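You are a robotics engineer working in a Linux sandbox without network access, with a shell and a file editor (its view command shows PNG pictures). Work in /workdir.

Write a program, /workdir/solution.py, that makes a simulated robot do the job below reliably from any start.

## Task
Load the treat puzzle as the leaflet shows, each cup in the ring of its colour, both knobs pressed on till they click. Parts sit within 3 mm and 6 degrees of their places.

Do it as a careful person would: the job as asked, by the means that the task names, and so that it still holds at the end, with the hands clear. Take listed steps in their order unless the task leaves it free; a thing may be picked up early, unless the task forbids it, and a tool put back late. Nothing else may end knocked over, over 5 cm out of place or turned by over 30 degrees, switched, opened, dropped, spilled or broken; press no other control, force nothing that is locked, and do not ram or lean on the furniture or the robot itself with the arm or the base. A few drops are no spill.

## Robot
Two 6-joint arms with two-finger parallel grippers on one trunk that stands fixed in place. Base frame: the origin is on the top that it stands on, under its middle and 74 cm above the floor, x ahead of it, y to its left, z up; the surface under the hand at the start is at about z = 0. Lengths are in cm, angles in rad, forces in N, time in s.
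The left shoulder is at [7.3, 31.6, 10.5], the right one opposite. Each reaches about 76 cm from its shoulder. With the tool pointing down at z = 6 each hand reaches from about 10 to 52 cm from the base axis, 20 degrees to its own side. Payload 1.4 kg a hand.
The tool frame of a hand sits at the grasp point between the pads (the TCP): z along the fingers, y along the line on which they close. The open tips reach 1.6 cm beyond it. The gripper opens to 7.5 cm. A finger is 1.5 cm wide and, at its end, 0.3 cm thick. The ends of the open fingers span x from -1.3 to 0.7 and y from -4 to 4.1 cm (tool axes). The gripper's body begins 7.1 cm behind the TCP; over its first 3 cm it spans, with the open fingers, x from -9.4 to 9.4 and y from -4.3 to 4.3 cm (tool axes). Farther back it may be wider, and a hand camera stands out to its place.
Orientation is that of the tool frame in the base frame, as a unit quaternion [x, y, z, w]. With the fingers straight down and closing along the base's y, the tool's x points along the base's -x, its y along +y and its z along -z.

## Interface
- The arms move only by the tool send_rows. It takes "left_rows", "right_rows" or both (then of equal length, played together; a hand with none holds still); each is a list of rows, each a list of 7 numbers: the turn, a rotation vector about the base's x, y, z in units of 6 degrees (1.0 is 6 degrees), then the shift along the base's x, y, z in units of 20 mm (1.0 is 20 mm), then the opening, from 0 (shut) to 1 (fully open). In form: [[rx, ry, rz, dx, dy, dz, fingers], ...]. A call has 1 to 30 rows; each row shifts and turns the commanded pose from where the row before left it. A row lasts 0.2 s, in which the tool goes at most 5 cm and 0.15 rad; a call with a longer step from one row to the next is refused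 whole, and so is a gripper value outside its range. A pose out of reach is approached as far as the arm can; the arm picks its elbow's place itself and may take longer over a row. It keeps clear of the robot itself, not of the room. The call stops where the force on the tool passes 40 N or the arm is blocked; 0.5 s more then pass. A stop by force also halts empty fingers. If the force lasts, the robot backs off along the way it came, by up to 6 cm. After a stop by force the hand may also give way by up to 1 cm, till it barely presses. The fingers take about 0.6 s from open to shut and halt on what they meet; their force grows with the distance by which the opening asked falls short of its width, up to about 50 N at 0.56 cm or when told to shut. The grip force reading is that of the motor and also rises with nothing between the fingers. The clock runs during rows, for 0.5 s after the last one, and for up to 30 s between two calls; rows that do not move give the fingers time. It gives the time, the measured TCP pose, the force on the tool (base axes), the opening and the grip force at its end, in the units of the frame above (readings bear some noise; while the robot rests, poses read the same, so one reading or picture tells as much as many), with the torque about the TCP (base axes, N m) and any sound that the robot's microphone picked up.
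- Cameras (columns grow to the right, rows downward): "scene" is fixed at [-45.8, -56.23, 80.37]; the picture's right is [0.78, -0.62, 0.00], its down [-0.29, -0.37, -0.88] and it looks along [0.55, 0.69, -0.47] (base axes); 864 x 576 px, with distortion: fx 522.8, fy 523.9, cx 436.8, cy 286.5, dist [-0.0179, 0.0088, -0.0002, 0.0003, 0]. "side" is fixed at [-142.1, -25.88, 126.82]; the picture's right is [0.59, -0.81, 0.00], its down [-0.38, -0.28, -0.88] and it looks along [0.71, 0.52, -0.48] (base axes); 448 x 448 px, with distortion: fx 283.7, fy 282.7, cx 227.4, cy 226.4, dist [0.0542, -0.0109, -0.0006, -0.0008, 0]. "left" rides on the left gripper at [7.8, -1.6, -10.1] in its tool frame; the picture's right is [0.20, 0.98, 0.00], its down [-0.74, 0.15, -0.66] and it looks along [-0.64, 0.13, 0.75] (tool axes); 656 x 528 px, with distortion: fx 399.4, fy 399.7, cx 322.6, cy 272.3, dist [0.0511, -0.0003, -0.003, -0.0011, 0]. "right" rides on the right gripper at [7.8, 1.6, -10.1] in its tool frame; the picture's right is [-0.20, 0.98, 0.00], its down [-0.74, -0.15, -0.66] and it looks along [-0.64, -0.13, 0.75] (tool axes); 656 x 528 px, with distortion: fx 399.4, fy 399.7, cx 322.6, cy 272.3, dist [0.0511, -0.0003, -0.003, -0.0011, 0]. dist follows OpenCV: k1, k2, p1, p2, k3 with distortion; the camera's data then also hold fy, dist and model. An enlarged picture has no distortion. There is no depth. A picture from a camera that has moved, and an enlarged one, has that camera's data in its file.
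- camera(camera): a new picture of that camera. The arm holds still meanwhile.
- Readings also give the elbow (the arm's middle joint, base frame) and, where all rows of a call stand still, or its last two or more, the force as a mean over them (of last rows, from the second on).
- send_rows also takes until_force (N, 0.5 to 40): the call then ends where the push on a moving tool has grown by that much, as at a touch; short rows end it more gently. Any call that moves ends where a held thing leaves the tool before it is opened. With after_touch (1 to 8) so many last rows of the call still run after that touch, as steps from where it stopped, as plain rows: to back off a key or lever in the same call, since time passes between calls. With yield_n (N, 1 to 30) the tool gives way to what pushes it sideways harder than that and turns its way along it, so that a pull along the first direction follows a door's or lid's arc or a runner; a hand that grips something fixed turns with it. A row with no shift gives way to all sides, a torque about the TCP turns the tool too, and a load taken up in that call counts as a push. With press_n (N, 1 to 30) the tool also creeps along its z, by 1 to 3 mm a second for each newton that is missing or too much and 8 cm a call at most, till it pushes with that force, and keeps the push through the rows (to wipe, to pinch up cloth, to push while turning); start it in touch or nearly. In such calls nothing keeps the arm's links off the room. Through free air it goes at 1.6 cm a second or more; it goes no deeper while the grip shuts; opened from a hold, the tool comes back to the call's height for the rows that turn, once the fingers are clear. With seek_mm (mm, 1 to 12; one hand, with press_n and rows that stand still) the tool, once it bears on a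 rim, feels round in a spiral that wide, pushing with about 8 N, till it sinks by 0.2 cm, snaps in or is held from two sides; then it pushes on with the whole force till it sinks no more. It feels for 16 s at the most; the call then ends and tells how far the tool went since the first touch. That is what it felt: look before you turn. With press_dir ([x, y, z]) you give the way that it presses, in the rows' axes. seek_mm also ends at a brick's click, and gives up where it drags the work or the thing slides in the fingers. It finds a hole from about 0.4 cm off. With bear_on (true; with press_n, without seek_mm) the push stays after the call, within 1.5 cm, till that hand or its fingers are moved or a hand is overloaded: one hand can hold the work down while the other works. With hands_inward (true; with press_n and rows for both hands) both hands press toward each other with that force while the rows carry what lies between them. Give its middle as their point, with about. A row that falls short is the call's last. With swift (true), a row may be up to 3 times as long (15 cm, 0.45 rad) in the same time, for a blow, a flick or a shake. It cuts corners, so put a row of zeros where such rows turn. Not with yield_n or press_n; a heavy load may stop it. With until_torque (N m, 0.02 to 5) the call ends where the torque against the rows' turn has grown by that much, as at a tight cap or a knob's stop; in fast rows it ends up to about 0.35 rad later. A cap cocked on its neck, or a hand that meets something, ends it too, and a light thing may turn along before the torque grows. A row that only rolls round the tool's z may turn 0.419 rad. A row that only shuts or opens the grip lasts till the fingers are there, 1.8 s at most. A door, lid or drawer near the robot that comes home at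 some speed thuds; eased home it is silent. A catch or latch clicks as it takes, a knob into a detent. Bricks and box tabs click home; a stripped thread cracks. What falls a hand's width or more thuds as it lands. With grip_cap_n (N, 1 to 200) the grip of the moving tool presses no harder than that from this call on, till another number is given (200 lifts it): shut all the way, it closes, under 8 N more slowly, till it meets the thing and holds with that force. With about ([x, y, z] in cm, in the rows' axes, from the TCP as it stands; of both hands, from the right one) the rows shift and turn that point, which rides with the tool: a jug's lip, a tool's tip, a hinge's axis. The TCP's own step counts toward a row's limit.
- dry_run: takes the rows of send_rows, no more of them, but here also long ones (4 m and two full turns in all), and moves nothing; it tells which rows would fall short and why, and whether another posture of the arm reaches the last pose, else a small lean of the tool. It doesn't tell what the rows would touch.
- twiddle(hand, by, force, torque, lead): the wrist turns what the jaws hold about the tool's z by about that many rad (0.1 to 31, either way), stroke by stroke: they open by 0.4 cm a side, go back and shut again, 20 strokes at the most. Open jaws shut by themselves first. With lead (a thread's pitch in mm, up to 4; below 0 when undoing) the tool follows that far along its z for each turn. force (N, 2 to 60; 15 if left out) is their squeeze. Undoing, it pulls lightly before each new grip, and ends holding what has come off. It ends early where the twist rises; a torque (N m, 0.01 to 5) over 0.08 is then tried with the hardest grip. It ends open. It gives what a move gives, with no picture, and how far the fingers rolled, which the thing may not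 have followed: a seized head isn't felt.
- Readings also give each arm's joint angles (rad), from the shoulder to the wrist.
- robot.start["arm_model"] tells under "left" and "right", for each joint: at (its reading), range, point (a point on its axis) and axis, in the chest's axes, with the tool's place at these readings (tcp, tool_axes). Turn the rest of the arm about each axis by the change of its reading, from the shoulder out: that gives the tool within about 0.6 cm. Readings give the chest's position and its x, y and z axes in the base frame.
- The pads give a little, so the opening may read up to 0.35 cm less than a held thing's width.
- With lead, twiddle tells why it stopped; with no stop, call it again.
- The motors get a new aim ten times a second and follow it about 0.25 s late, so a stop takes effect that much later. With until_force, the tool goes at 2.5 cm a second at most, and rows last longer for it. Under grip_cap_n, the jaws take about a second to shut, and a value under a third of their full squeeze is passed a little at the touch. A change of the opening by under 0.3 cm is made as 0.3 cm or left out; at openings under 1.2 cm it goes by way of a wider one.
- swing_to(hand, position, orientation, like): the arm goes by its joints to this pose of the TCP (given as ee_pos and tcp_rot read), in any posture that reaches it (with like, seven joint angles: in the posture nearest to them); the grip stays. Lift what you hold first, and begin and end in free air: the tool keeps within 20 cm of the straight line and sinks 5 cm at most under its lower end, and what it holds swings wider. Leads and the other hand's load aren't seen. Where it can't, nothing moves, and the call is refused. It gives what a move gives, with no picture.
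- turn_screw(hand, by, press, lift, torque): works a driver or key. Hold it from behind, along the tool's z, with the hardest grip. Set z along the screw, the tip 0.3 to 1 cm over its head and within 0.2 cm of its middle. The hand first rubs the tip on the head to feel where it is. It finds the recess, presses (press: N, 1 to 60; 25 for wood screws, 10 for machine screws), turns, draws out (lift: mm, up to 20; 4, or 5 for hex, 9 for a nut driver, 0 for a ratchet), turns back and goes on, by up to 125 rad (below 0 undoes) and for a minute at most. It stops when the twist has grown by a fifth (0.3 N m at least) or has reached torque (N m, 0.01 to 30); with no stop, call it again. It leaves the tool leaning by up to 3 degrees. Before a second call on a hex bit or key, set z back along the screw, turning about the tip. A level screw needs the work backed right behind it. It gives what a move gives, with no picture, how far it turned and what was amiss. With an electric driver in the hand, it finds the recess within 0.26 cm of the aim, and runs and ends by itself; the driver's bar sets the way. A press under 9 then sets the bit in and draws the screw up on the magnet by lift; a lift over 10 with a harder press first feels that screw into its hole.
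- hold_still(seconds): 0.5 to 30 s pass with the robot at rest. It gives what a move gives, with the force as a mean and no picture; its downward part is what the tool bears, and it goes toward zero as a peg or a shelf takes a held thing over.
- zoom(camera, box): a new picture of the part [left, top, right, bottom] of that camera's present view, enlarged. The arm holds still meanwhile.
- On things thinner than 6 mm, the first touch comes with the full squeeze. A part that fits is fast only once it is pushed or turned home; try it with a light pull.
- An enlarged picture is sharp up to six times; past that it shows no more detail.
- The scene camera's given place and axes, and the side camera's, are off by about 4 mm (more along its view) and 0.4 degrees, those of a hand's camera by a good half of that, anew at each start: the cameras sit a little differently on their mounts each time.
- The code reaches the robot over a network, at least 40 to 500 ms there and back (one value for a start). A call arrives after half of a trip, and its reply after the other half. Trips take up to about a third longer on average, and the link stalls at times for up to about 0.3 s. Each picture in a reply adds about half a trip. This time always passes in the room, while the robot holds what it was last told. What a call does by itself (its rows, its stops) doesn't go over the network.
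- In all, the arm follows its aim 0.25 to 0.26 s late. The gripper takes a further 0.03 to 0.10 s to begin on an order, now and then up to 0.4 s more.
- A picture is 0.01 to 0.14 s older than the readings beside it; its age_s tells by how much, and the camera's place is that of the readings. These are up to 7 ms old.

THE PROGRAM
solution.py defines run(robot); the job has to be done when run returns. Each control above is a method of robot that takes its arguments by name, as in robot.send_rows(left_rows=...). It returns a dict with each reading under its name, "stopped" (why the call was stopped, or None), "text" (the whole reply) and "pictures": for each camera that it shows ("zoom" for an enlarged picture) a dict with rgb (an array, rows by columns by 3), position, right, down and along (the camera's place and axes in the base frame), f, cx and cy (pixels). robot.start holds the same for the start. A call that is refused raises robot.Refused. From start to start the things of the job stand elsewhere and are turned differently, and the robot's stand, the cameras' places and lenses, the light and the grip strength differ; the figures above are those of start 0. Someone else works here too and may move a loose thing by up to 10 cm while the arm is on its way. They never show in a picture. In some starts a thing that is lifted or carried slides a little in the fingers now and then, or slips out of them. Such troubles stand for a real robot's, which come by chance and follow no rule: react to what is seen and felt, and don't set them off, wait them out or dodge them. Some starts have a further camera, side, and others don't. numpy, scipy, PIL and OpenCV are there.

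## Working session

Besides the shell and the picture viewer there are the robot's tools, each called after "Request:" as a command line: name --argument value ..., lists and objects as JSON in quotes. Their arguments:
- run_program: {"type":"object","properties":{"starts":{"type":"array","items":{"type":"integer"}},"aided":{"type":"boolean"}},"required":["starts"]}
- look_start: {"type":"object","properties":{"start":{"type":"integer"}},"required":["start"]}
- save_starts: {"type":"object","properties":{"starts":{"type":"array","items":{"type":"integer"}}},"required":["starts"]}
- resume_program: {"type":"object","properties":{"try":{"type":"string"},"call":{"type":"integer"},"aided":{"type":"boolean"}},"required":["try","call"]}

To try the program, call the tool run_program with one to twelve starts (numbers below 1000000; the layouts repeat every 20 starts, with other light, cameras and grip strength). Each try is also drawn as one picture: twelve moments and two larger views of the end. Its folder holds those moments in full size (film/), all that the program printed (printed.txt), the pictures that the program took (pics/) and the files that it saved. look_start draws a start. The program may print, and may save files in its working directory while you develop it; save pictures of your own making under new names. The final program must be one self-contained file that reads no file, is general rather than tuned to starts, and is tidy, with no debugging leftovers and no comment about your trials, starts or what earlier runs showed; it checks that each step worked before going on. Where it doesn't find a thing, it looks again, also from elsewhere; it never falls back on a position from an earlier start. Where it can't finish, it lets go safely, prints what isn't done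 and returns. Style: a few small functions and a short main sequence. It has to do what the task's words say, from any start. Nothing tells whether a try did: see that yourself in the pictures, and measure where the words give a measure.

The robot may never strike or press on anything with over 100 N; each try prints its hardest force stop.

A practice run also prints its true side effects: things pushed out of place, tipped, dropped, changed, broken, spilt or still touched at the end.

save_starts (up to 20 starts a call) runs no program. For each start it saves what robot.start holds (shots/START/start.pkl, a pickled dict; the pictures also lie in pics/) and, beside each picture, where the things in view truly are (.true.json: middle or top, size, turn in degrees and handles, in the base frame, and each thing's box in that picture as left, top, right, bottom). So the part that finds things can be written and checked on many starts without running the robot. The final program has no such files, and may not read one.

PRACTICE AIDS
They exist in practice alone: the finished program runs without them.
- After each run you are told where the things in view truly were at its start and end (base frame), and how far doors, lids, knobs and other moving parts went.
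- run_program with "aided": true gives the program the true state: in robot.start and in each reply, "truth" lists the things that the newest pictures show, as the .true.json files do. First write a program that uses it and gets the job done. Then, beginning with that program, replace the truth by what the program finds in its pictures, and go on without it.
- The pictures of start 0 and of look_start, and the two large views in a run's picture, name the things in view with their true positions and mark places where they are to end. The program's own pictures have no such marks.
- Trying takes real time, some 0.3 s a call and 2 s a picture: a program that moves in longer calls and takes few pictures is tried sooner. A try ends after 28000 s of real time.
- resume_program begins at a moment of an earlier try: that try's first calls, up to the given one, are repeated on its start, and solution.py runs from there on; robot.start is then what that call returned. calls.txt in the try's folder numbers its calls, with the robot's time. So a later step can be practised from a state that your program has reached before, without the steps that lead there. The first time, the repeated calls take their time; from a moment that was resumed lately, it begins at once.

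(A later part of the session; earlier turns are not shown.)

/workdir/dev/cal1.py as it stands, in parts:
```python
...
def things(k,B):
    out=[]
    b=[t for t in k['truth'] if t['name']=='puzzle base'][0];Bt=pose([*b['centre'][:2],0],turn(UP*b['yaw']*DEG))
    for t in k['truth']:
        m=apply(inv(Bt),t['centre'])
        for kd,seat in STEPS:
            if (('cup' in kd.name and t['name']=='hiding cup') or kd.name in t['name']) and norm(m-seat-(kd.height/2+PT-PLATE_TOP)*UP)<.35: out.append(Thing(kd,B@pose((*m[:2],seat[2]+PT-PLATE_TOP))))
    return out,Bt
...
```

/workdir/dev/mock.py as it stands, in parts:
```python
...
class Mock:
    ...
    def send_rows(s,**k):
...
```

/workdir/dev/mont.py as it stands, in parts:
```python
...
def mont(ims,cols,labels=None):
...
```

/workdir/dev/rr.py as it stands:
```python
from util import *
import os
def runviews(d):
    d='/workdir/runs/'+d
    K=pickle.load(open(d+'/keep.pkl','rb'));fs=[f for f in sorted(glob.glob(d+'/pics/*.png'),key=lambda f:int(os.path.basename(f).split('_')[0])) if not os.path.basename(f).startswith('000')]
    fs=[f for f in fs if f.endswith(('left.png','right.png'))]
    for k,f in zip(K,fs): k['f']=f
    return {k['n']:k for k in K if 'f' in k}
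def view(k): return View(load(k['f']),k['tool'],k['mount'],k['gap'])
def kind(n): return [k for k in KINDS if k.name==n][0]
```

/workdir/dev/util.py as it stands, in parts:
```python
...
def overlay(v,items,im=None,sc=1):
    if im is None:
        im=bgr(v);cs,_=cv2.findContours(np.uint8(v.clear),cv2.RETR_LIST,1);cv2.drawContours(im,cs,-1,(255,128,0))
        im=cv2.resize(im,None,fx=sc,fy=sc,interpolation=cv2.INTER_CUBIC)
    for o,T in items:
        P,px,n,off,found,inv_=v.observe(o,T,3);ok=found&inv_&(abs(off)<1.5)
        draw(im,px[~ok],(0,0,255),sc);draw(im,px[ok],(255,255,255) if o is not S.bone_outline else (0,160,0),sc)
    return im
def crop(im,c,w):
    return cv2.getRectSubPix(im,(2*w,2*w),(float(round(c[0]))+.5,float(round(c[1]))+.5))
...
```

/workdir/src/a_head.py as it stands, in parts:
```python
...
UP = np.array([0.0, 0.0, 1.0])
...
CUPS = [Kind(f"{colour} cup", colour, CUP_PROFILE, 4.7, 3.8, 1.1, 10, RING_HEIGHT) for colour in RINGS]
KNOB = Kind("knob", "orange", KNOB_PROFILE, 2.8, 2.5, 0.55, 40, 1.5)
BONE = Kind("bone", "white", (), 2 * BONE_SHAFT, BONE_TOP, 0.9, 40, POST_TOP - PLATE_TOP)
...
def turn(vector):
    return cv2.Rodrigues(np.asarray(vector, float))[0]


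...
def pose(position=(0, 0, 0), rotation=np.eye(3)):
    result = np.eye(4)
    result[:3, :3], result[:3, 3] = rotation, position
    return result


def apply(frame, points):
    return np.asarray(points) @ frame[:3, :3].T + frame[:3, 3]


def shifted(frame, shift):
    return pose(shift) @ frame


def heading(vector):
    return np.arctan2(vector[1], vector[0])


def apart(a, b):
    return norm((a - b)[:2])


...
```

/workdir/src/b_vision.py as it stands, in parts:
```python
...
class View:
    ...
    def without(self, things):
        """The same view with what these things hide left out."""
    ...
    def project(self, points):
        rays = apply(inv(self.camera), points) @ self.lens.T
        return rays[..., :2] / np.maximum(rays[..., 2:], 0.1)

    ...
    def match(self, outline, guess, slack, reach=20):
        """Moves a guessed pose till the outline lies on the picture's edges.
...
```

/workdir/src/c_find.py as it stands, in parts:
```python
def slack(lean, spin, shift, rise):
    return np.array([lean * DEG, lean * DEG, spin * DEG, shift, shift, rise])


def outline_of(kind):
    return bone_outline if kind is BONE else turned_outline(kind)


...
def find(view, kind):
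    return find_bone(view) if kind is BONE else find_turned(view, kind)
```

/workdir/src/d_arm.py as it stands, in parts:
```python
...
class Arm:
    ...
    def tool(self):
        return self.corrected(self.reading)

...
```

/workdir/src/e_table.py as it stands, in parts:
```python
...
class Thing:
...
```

View /tmp/a.png

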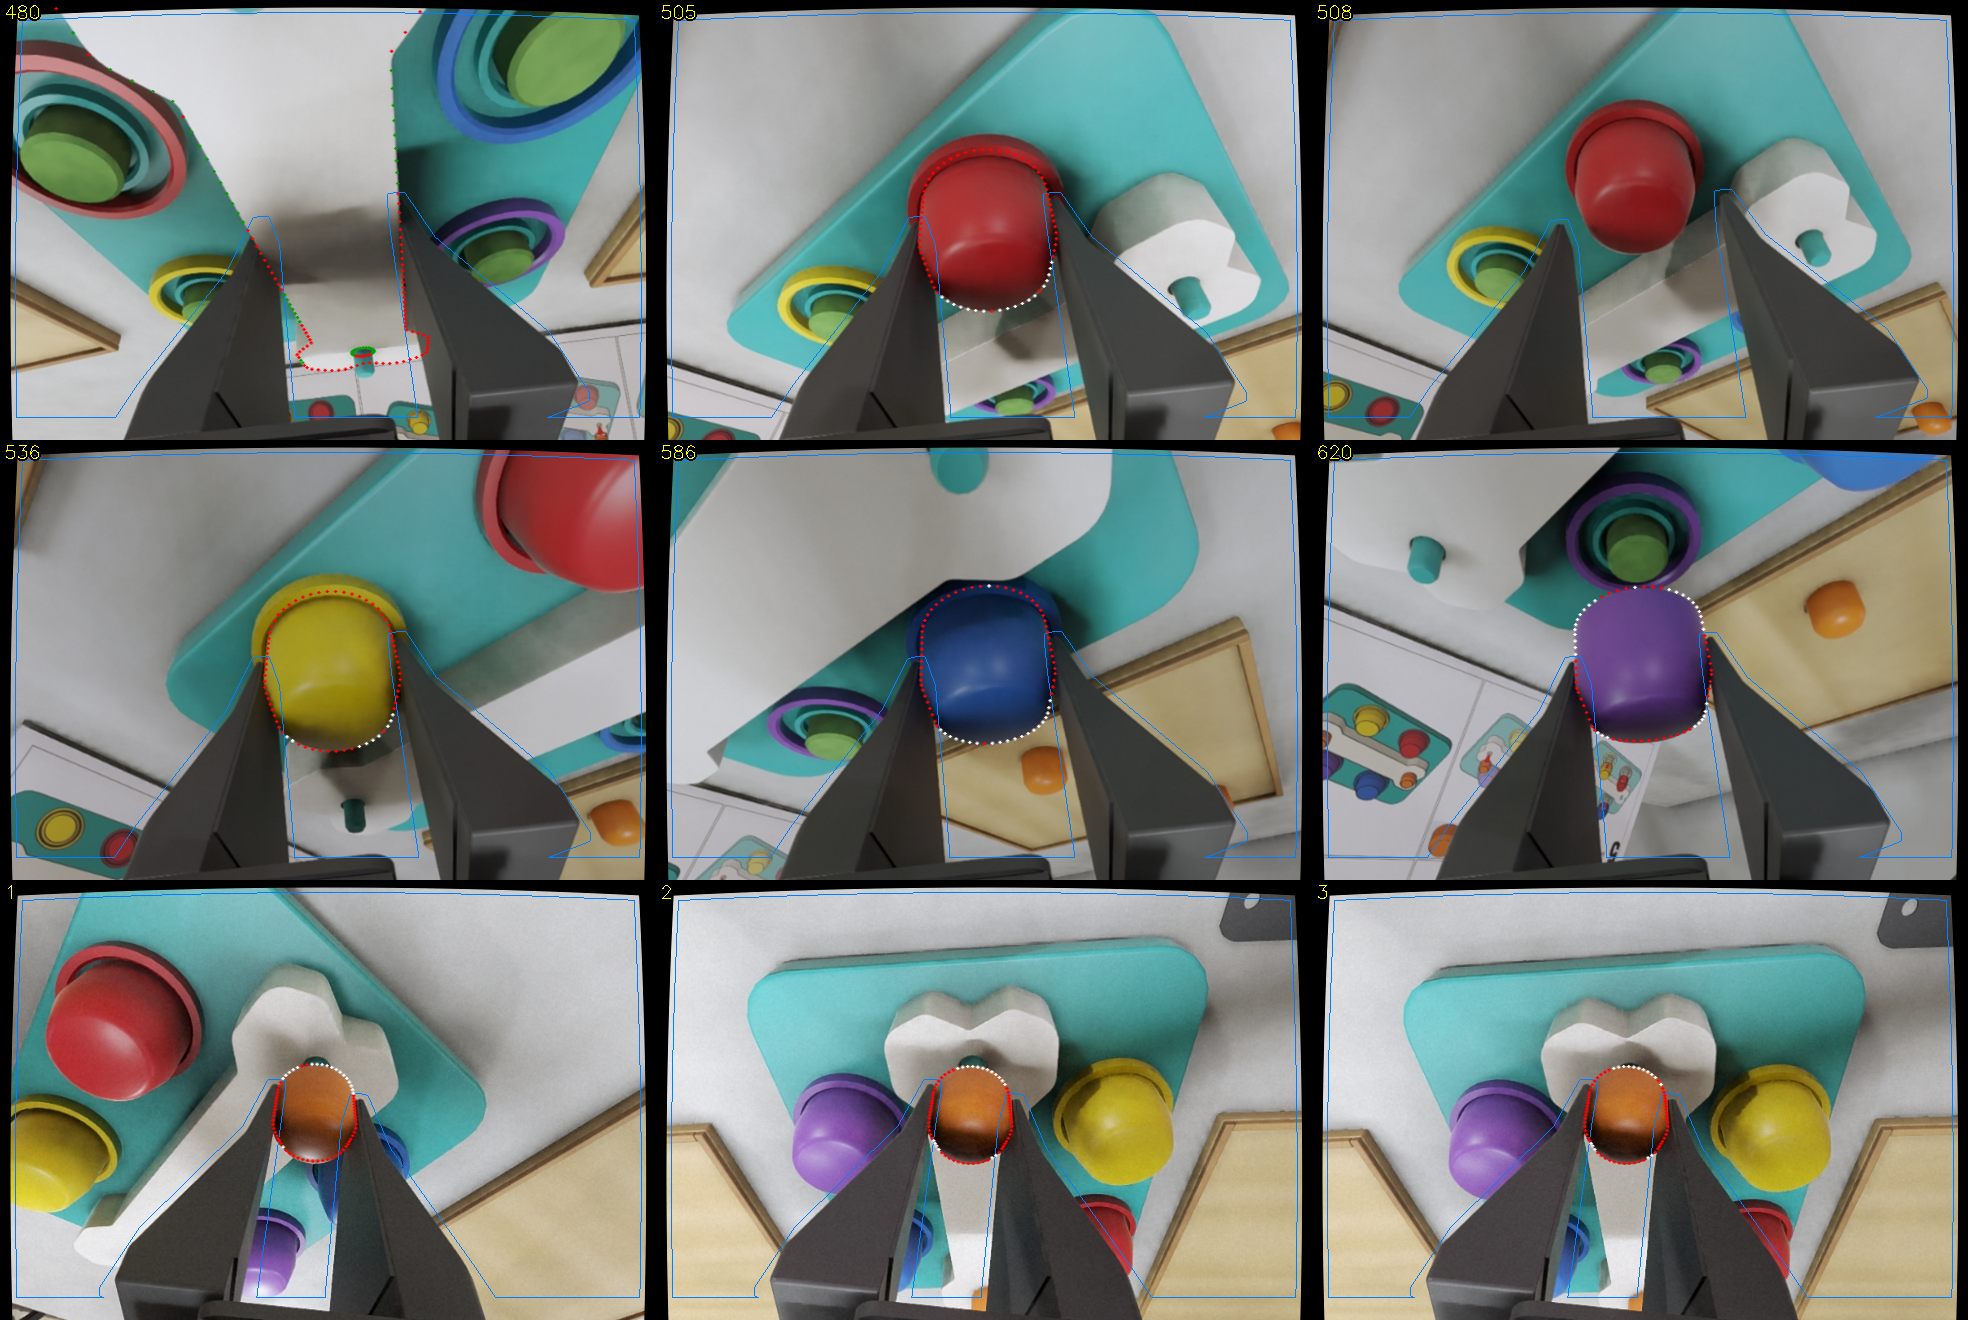

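```bash
cd /workdir && sed -e "s/, 'stops so far.*//" runs/013_start9/log.txt | grep -v 'stops so far' | awk '{n=substr($1,2)+0; if(n>160&&n<252) print}' | grep -v -e seen -e sight| cut -c1-150 | head -70; sed -n 193,199p runs/013_start9/calls.txt | cut -c1-260
```

```text
#162 234s PLAN mint treat left -0.1 tilt 0 [20.3 38.4  2.5] 45 [16.4 15.7  3.8] -57
#166 245s    pick [ 0.9 -0.8 -1.1] 71 0.99
#168 247s    pick [ 0.  -0.6  0.2] 72 1.0
#170 251s    shut [ 0.6 -0.5 -1.1] 2.43
#173 257s    held [ 0.9  0.2 -1.4] [-0. -0. -0.] 33 0.94 
#173 257s    base [(308, 0.81), (307, 0.81)]
#175 262s    held [ 1.1  0.2 -1.5] [-0.  0.  0.] 36 1.0 
#175 262s       truth: est-true mm [-0.4  1.7 -3.4] tilt 0 base [21.6, 10.0] -178.0
#175 262s    miss [ 0.3 -0.9  2.6]
#177 263s    held [ 0.9  0.2 -1.3] [-0.  0.  0.] 35 0.97 
#177 263s       truth: est-true mm [-0.2  1.7 -3.6] tilt 0 base [21.6, 10.0] -178.0
#177 263s    miss [-0.5  0.2  0.4]
#178 265s    lower [0.4 0.3 4.9] [ 0.2 -0.6  0.8]
#179 266s    lower [-0.2  0.2  2.5] [-0.3  1.1  0.1]
#180 267s    lower [-0.3  0.3  0.4] [0.9 0.4 1.8]
#181 267s    held [-4.7 -1.4  9.9] [ 0.1 -5.4 -0. ] 26 0.84 SLID
#181 267s       truth: est-true mm [ 4.2 -3.3  8. ] tilt 0 base [21.6, 10.0] -178.0
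#181 267s    seated? [-6.  -1.7 11.5] [-0.2 -5.6 -0. ]
#187 275s    held [-0.2  0.2  0.8] [-0. -0. -0.] 25 0.81 
#187 275s       truth: est-true mm [ 4.  -2.9  9.5] tilt 6 base [21.6, 10.0] -178.0
#187 275s    miss [ 3.8 -2.6  5.5]
#193 283s    held [-0.6  0.3  1.6] [-0. -0. -0.] 24 0.8 
#193 283s       truth: est-true mm [ 3.7 -2.9 10.6] tilt 8 base [21.6, 10.0] -178.0
#193 283s    miss [ 3.7 -2.7  6.6]
#198 290s SETBACK stopped in row 2 (left hand): the force on the tool passed its limit at 42 N (the readings are from after the stop); the commanded p
#202 292s PLAN mint treat left -0.1 tilt 0 [31.9 40.5  2.7] 15 [16.3 15.8  3.8] -57
#207 303s    pick [ 0.6 -0.6 -0.7] 70 0.97
#209 305s    pick [ 0.1 -1.7  0.2] 64 0.89
#212 310s    shut [ 1.9 -0.2 -0.2] 2.49
#215 315s    held [ 1.3  0.2 -1.6] [-0. -0.  0.] 30 0.81 
#215 315s    base [(315, 0.8), (309, 0.8)]
#218 322s    held [-0.9 -0.1  1.3] [-0. -0. -0.] 20 0.51 
#218 322s       truth: est-true mm [ 0.7 -0.6 -0.9] tilt 0 base [21.6, 10.0] -178.0
#218 322s    miss [ 2.4 -1.3  8.1]
#224 329s    held [-2.4 -1.4  0.1] [-0.  0.  0.] 24 0.57 
#224 329s       truth: est-true mm [ 2.7 -1.5  3.9] tilt 0 base [21.6, 10.0] -178.0
#224 329s    miss [ 2.5 -2.2 -2.1]
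#230 337s    held [-6.1 -0.2 -6.4] [-0.5 -5.4  0. ] 40 0.69 SLID
#230 337s       truth: est-true mm [ 0.3  0.9 -2.5] tilt 5 base [21.6, 10.0] -178.0
#230 337s    miss [-0.3 -1.1 -6.5]
#236 344s    held [-3.2  0.5 -2.7] [ 0.1 -0.  -0. ] 40 0.61 
#236 344s       truth: est-true mm [ 0.9 -1.4  3. ] tilt 0 base [21.6, 10.0] -178.0
#236 344s    miss [ 0.5 -3.1 -2. ]
#239 347s    held [-5.9  1.  -9.4] [ 0.9  9.7 -0.1] 53 0.74 SLID
#239 347s       truth: est-true mm [-0.2 -0.  -1.9] tilt 0 base [21.6, 10.0] -178.0
#239 347s    miss [-0.1 -2.8 -6.8]
#242 351s    held [-1.2  2.5 -1.2] [ 0.1 -0.  -0. ] 43 0.6 
#242 351s       truth: est-true mm [ 0.7 -1.5  2.9] tilt 0 base [21.6, 10.0] -178.0
#242 351s    miss [ 0.4 -3.2 -2.1]
#247 356s    held [-4.1  2.9 -2.7] [ 0.1 -0.  -0. ] 44 0.61 
#247 356s       truth: est-true mm [ 0.9 -1.5  3.5] tilt 0 base [21.6, 10.0] -178.0
#247 356s    miss [ 0.6 -3.2 -1.5]
#249 358s    held [-5.4  3.  -7.6] [  0.8 -11.5   0.2] 48 0.67 SLID
#249 358s       truth: est-true mm [ 0.8 -1.2  0.1] tilt 0 base [21.6, 10.0] -178.0
#249 358s    miss [-0.4 -1.6 -4.8]
#250 360s SETBACK the mint treat does not line up
193 282.7 s camera
194 284.4 s send_rows
195 286.0 s send_rows
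196 287.8 s send_rows
197 288.9 s send_rows
198 289.9 s send_rows
199 290.7 s swing_to
```

```bash
cd /workdir/dev && cat > e1.py <<'E'
from cal1 import *
np.set_printoptions(precision=1)
E={}
for run in('013_start8','013_start9'):
    K=list(runviews(run).values());held=None
    for a,k in zip(K,K[1:]):
        if not k['held']: held=None;continue
        kd=kind(k['held'][0]);o=outline_of(kd)
        if not a['held']:
            g=shifted(a['tool'],-.3*UP)@k['held'][1];M=[]
            for S.GAMMA in(1,2.2): M.append(view(a).match(o,g,slack(.5,1,.4,.4),20))
            d=a['tool'][:3,:3].T@(M[1].pose-M[0].pose)[:3,3];held=shifted(k['held'][1],d*(1,0,1));c=0
            if M[1].share<.8 and kd is not BONE: held=None
        c+=1
        if held is None or c>3: continue
        v=view(k);g=v.tool@held;H=[Thing(kd,g)];_,Bt=things(k,np.eye(4))
        m=v.without(H+things(k,Bt)[0]).match(base_outline,Bt,slack(1,3,1,1),45);m=v.without(H+things(k,m.pose)[0]).match(base_outline,m.pose,slack(.5,.7,.4,.4),8);B=m.pose
        key='hiding' if kd in CUPS else kd.name;C=[apply(inv(Bt),t['centre']) for t in k['truth'] if key in t['name']];mid=lambda T:apply(inv(B),Thing(kd,T).middle)
        if not C or m.share<.5: continue
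        t=min(C,key=lambda c:norm(c-mid(g)));ms=[v.match(o,g,slack(.3,.5,s,s),8) for s in(.05,.5)]
        if norm(t-mid(g))>1: continue
        e=[10*(mid(T)-t) for T in(g,ms[0].pose,ms[1].pose)];Rz=turn(-heading((inv(B)@v.tool)[:3,0])*UP);e=np.array([Rz@x for x in e])
        if ms[1].share>.7 or kd in CUPS or kd in(BONE,KNOB): E.setdefault((run,kd.name.split()[-1],c==1),[]).append(np.r_[e.ravel(),ms[0].share*10,m.hits/10])
for key,L in sorted(E.items()): print(key,len(L),'\n  mean',np.mean(L,0),'\n  sd  ',np.std(L,0))
E
python3 e1.py
```

```text
('013_start8', 'bone', False) 2 
  mean [-0.8 -0.7 -0.  -1.2 -0.5 -0.1 -1.4 -0.5 -0.2  7.8 11.1] 
  sd   [0.2 0.  0.1 0.2 0.  0.1 0.2 0.  0.1 0.1 0.3]
('013_start8', 'bone', True) 1 
  mean [-0.2 -0.5 -1.1 -0.7 -0.4 -1.2 -0.9 -0.3 -1.3  7.   8.8] 
  sd   [0. 0. 0. 0. 0. 0. 0. 0. 0. 0. 0.]
('013_start8', 'cup', False) 6 
  mean [-0.5 -0.4  0.1 -0.9 -0.3 -0.1 -1.1 -0.3 -0.4  7.5 10.5] 
  sd   [0.8 0.2 0.2 0.8 0.2 0.3 0.7 0.2 0.4 0.6 4.9]
('013_start8', 'cup', True) 4 
  mean [-0.4 -0.5  0.  -0.7 -0.5 -0.  -0.9 -0.4 -0.2  8.1 12.8] 
  sd   [0.7 0.6 0.3 0.6 0.7 0.2 0.6 0.7 0.2 1.  6.4]
('013_start8', 'treat', False) 8 
  mean [ 1.  -0.3  0.7  0.6 -0.4  0.5 -0.4 -0.5 -1.   8.5 16.6] 
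  sd   [0.9 0.5 1.2 0.9 0.5 1.1 1.6 0.5 1.8 1.2 4.9]
('013_start8', 'treat', True) 7 
  mean [ 0.8 -0.5  0.7  0.2 -0.5  0.5 -1.5 -0.9 -1.7  8.3 24.3] 
  sd   [0.7 0.5 0.8 0.6 0.5 0.7 0.4 0.5 0.2 1.2 7. ]
('013_start9', 'bone', False) 2 
  mean [-1.5  0.  -0.8 -1.4  0.2 -0.4 -1.4  0.2 -0.4  5.6 13.2] 
  sd   [0.2 0.1 0.3 0.1 0.1 0.3 0.1 0.1 0.3 0.1 0.2]
('013_start9', 'bone', True) 1 
  mean [-1.9  0.9  1.1 -1.9  1.1  1.4 -1.8  1.1  1.4  6.1 11.3] 
  sd   [0. 0. 0. 0. 0. 0. 0. 0. 0. 0. 0.]
('013_start9', 'cup', False) 6 
  mean [-0.7  0.3  0.  -0.9  0.4 -0.  -1.   0.4 -0.1  7.7 10.3] 
  sd   [0.5 0.4 0.2 0.5 0.4 0.2 0.5 0.4 0.2 0.6 1.6]
('013_start9', 'cup', True) 3 
  mean [-0.9  0.1  0.2 -1.1  0.1  0.2 -1.1  0.2  0.2  8.2 12.9] 
  sd   [0.2 0.3 0.2 0.2 0.4 0.2 0.2 0.4 0.2 0.8 3.1]
('013_start9', 'knob', False) 2 
  mean [-0.3 -0.4 -0.2 -0.6 -0.4  0.2  0.1 -0.3  1.6  6.6  9.8] 
  sd   [0.2 0.2 0.3 0.2 0.2 0.3 0.1 0.2 0.5 0.  0.1]
('013_start9', 'knob', True) 1 
  mean [ 0.1 -0.6 -0.1 -0.2 -0.7  0.3  0.7 -0.5  2.   6.6 11.4] 
  sd   [0. 0. 0. 0. 0. 0. 0. 0. 0. 0. 0.]
('013_start9', 'treat', False) 9 
  mean [-0.   0.6  1.6 -0.2  0.5  1.1 -1.7  0.4 -1.   8.4 19.9] 
  sd   [0.5 0.4 1.6 0.8 0.5 1.2 0.2 0.4 0.5 1.9 2.7]
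('013_start9', 'treat', True) 8 
  mean [ 0.5  0.3  1.1  0.3  0.2  0.6 -1.1  0.1 -1.3  8.5 26.2] 
  sd   [0.6 0.5 1.3 0.8 0.6 0.9 0.5 0.6 0.9 1.4 4.7]
```

```bash
cd /workdir && sed -e "s/, 'stops so far.*//" runs/013_start9/log.txt | grep -v 'stops so far' | awk '{n=substr($1,2)+0; if(n>676) print}' | grep -v -e seen -e sight -e truth -e ' base'| cut -c1-150 | head -75; sed -e "s/, 'stops so far.*//" runs/013_start8/log.txt | grep -v 'stops so far' | awk '{n=substr($1,2)+0; if(n>450&&n<481) print}' | grep -e lower -e miss | cut -c1-150
```

```text
#679 956s    held [-0.4  0.1  1.5] [0. 0. 0.] 23 0.66 
#682 961s    held [-0.2 -0.   1.2] [ 0.  0. -0.] 23 0.68 
#682 961s    miss [0.  0.8 2.7]
#688 966s    held [-0.1 -0.   1.1] [-0. -0.  0.] 23 0.68 
#688 966s    miss [-0.1  0.3  1. ]
#689 968s    lower [ 0.4 -0.4 16.9] [ 0.2 -0.4  0.3]
#690 969s    lower [ 0.  -0.  13.9] [0.  0.4 0.6]
#691 971s    lower [-0.5 -0.1 10.6] [ 0.7 -0.5  0.5]
#692 972s    lower [ 0.1 -0.   8.2] [-0.7 -1.1  0.1]
#693 973s    lower [ 0.  -0.1  4.2] [-0.3  0.2  0.4]
#694 974s    lower [ 0.2 -0.2  2.6] [-0.1 -0.3  0.1]
#695 975s    lower [ 0.3 -0.5  2.2] [-0.8 -0.4  4.2]
#696 976s    lower [ 0.4 -0.5  2.1] [ 0.2 -1.9  7.4]
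#697 977s    lower [ 0.3 -0.5  2. ] [-0.7 -1.2  8.8]
#699 980s    press 10 [ 0.  -0.3 -0.8] [-0.1 -0.  -0.1] [-2.3 -1.1 10.9] False
#700 983s NOTE send_rows None ['heard: snap'
#700 983s    press 20 [-0.8  0.1 -1.9] [-0.1 -0.3  0.1] [-3.2 -1.8 18.7] False
#701 985s    press 30 [-1.   0.5 -4.5] [ 0.2 -0.7 -0.2] [-5.7  0.2 26.8] False
#703 986s    held [ 0.2 -0.1  1.1] [-0. -0.  0.] 23 0.68 
#703 986s    seated? [0.3 0.2 0.8] [ 2.3  1.1 -0. ]
#706 990s    seated? [0.3 0.3 1.2] [-0.2  0.1  0. ]
#706 990s RESULT knob True 61 0.86
#707 990s DRY left hand would fall short: row 6 (row 6: the arm would meet the robot's body; short by 4.5 cm and 0.0 rad; no clear posture reach
#708 990s DRY left hand would fall short: row 6 (row 6: the arm would meet the robot's body; short by 2.0 cm and 0.0 rad; no clear posture reach
#709 990s DRY left hand would fall short: row 5 (row 5: the arm would meet the robot's body; short by 3.8 cm and 0.0 rad; no clear posture reach
#711 990s PLAN knob left 0.1 tilt 0 [19.5 24.4  2.7] 0 [12.4  8.8  6.4] -12
#715 1001s    pick [ 0.6 -0.2 -1.3] 69 0.96
#717 1004s    pick [ 0.1 -0.4 -0.5] 51 0.71
#719 1007s    shut [-0.5  0.3 -0.3] 2.67
#722 1011s    held [-0.7  0.1  0.9] [ 0.1  0.  -0. ] 20 0.57 
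#724 1015s    held [-0.5  0.3  0.5] [ 0.1  0.  -0. ] 18 0.5 
#724 1015s    miss [-2.2 -0.2  2.7]
#726 1016s    held [ 0.   0.7 -0.5] [ 0.  0. -0.] 16 0.44 
#726 1016s    miss [-0.8 -0.  -0.6]
#727 1018s    lower [ 0.1  0.1 14. ] [0.2 0.6 1.5]
#728 1019s    lower [-0.4  0.2 11.1] [ 0.8 -0.1  0.1]
#729 1020s    lower [ 0.2  0.1 11. ] [0.1 1.1 3.9]
#730 1021s    lower [ 0.1 -0.  10.9] [1.5 0.3 4.8]
#731 1022s    lower [ 0.2  0.1 10.7] [1.4 0.8 7.5]
#733 1026s    press 10 [-0.2 -0.2 -0.4] [-0. -0. -0.] [ 1.7  0.5 10.8] False
#734 1028s    press 20 [ 0.1  0.4 -0.5] [-0.5 -0.2 -0. ] [ 3.6 -0.1 18.7] False
#735 1029s NOTE send_rows stopped in row 4 (left hand): the force on the tool passed its limit at 49 N (the readings are from after the stop); the com
#735 1029s SETBACK stopped in row 4 (left hand): the force on the tool passed its limit at 49 N (the readings are from after the stop); the commanded 
#739 1034s LOOK left [20.   9.3] [17.8 12.6]
#742 1034s PLAN knob left 0.8 tilt 0 [12.3  8.9  6.3] -75 [12.3  9.   6.4] -12
#744 1037s SETBACK the knob is no longer there
#748 1041s LOOK left [20.   9.3] [17.8 12.6]
#751 1041s PLAN knob left 0.6 tilt 0 [12.3  8.9  6.3] -75 [12.3  9.   6.3] -12
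#753 1044s SETBACK the knob is no longer there
#757 1049s LOOK left [20.   9.3] [17.8 12.6]
#760 1049s PLAN knob left 0.7 tilt 0 [12.3  8.9  6.3] -75 [12.3  9.   6.4] -12
#762 1052s SETBACK the knob is no longer there
#456 653s    miss [-1.1  0.6  1.1]
#462 660s    miss [0.6 0.4 1.1]
#463 661s    lower [-0.8 -0.1 42.1] [ 1.6  1.4 -0.7]
#464 663s    lower [ 1.4 -0.5 39.4] [ 1.2  1.2 -0.3]
#465 664s    lower [-0.5  0.  36.5] [-0.9  1.8  1.2]
#466 665s    lower [ 0.6 -1.  32.6] [ 0.1  0.5 -1.2]
#467 667s    lower [-1.   0.2 30.8] [ 0.6  0.5 -0.5]
#468 668s    lower [ 0.3 -0.7 26.9] [-0.8  0.9 -1.1]
#469 669s    lower [-0.6  0.1 25.1] [-0.2  1.  -0.1]
#470 670s    lower [ 0.4 -0.7 22.2] [-0.2  1.2  0.5]
#471 672s    lower [-0.9  0.3 18.5] [ 0.2  0.  -1. ]
#472 673s    lower [ 0.4 -0.6 15.4] [-1.   0.8  0.1]
#473 674s    lower [-0.7  0.3 11.9] [ 0.1  0.1 -0.9]
#474 676s    lower [-0.2 -0.5  7.9] [0.7 0.5 0.3]
#475 677s    lower [ 0.2 -0.3  7.1] [-0.7 -0.5 -0.1]
#476 678s    lower [ 0.1 -0.6  5.2] [-0.1 -0.2  0.5]
#477 679s    lower [-0.3  0.2  2.2] [-0.8 -1.5  0.1]
#478 680s    lower [ 0.3 -0.4  1. ] [ 0.2  0.1 -0.3]
#479 682s    lower [-0.6  0.2  0.5] [-1.6  0.  -1.4]
```

```bash
cd /workdir/dev; python3 -c "
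from rr import *
R=runviews('013_start9')
ims=[];ns=[715,717,722,726,682,703,706,744]
for n in ns:
    k=R[n];v=view(k);o=outline_of(KNOB)
    if k['held']: g=v.tool@k['held'][1]
    else:
        f=find(v,KNOB);print(n,[(m.hits,m.share) for m in f]);g=min([m.pose for m in f] or [pose(v.tool[:3,3]-4*UP)],key=lambda T:apart(T[:3,3],v.tool[:3,3]))
    im=overlay(v,[(o,g)],sc=3);c=v.project(apply(g,UP*.7))*3
    ims.append(crop(im,c,200))
cv2.imwrite('/tmp/a.png',mont(ims,4,ns))
"
cd /workdir; cat > solution.py <<'E'
import numpy as np
def run(robot):
    def sh(r): print(r['t'],r['left_ee_pos'],r['left_wrist_force'],r['left_finger_gap'],[l for l in r['text'].split('\n') if not l.startswith(('t:','left_','right_','chest','stops'))])
    sh(robot.start)
    for f in (12,):
        r=robot.send_rows(left_rows=[[0]*7]*4,press_n=f,seek_mm=5);sh(r)
    for f in (16,20,24,28):
        if 'snap' in r['text']: break
        r=robot.send_rows(left_rows=[[0]*7]*6,press_n=f);sh(r)
E
```

```text
715 [(69, np.float64(0.9583333333333334))]
717 [(64, np.float64(0.8888888888888888))]
706 [(60, np.float64(0.8695652173913043))]
744 [(72, np.float64(1.0)), (58, np.float64(0.8055555555555556))]
```

View /tmp/a.png

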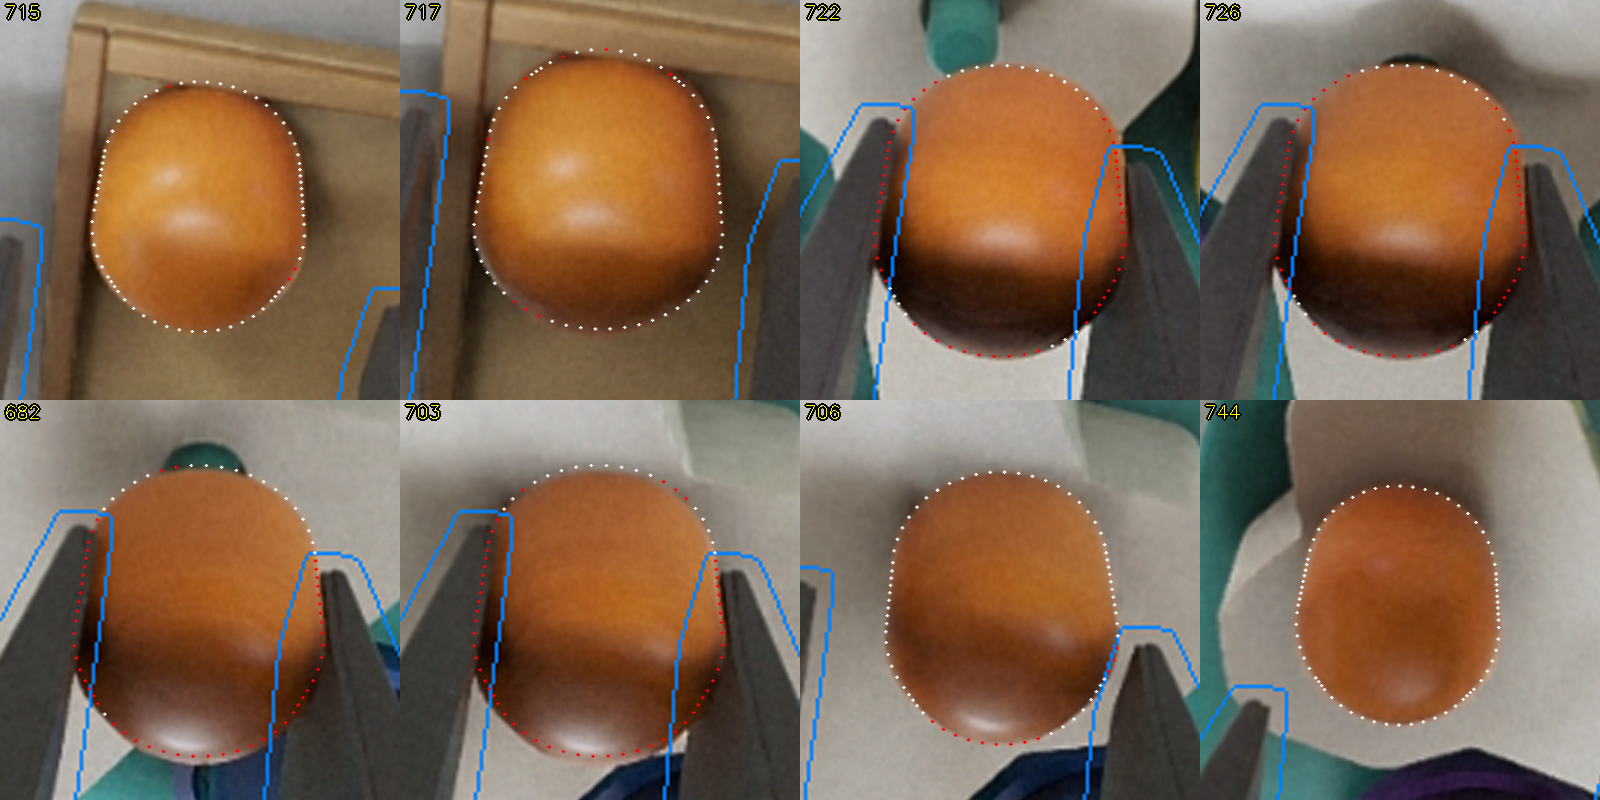

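Request:
resume_program --try "013_start9" --call 732 --aided true

```text
start 9: the program ran to its end; ended at 1031 s after 2 calls; force stops 1, the hardest at 42 N; side effects: puzzle knob1 is still touched; picture: runs/014_start9/film.png
truly, at the start (base frame, cm): puzzle base middle [21.6, 10.0, 2.9], turned -178.0 degrees; mint treat middle [37.7, 43.4, 1.6], turned -89.0 degrees; liver treat middle [40.3, 35.8, 1.6], turned -156.0 degrees; mint treat middle [32.2, 39.4, 1.6], turned -100.0 degrees; liver treat middle [21.1, 30.5, 1.6], turned 8.0 degrees; mint treat middle [34.0, 32.4, 1.6], turned -3.0 degrees; liver treat middle [21.2, 43.8, 1.6], turned -100.0 degrees; mint treat middle [20.5, 37.5, 1.6], turned -124.0 degrees; hiding cup middle [29.0, -11.4, 2.7], turned -47.0 degrees; hiding cup middle [32.2, -26.1, 2.7], turned 177.0 degrees; hiding cup middle [4.0, -11.0, 1.9], turned -53.0 degrees; hiding cup middle [22.0, -14.0, 2.7], turned -178.0 degrees; bone cover middle [39.1, -17.5, 2.1], turned -88.0 degrees; lock knob middle [26.5, 25.8, 2.1], turned 55.0 degrees; lock knob middle [20.4, 25.0, 2.1], turned 159.0 degrees; treat parts board middle [30.8, 35.7, 0.6], turned -89.0 degrees
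truly, at the end (base frame, cm): puzzle base middle [21.6, 10.0, 2.9], turned -178.0 degrees; mint treat middle [17.0, 3.3, 2.6], turned -168.0 degrees; liver treat middle [21.7, 10.0, 2.6], turned 156.0 degrees; mint treat middle [26.3, 3.7, 2.6], turned 12.0 degrees; mint treat middle [26.0, 16.9, 2.6], turned -102.0 degrees; hiding cup middle [26.4, 3.5, 3.7], turned 1.0 degrees; hiding cup middle [25.9, 16.7, 3.7], turned -121.0 degrees; hiding cup middle [16.7, 16.5, 3.7], turned -35.0 degrees; hiding cup middle [17.1, 3.3, 3.7], turned -140.0 degrees; bone cover middle [21.6, 10.0, 3.1], turned -178.0 degrees; lock knob middle [30.4, 10.3, 5.7], turned -77.0 degrees; lock knob middle [12.8, 9.7, 5.7], turned 146.0 degrees; cup parts board middle [31.3, -17.8, 0.6], turned -88.0 degrees; treat parts board middle [30.8, 35.9, 0.6], turned -90.0 degrees
1023.4 [11.84, 8.7, 7.88] [1.1, 1.1, 2.5] 2.67 ["left joints allow a turn about the tool's z of: [3.316, -1.047]"]
1029.7 [12.01, 8.81, 6.9] [0.2, 1.2, 0.7] 2.67 ["left joints allow a turn about the tool's z of: [3.316, -1.047]", 'the left tool went since the first touch: [0.14, 0.07, -1.0]', 'stopped in row 4 (left hand): it sank and bears again, or is held from two sides; the commanded pose is now the measured one']
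1031.4 [11.99, 8.75, 6.71] [2.7, 2.1, 14.5] 2.67 ["left joints allow a turn about the tool's z of: [3.316, -1.047]", 'heard: snap']
```

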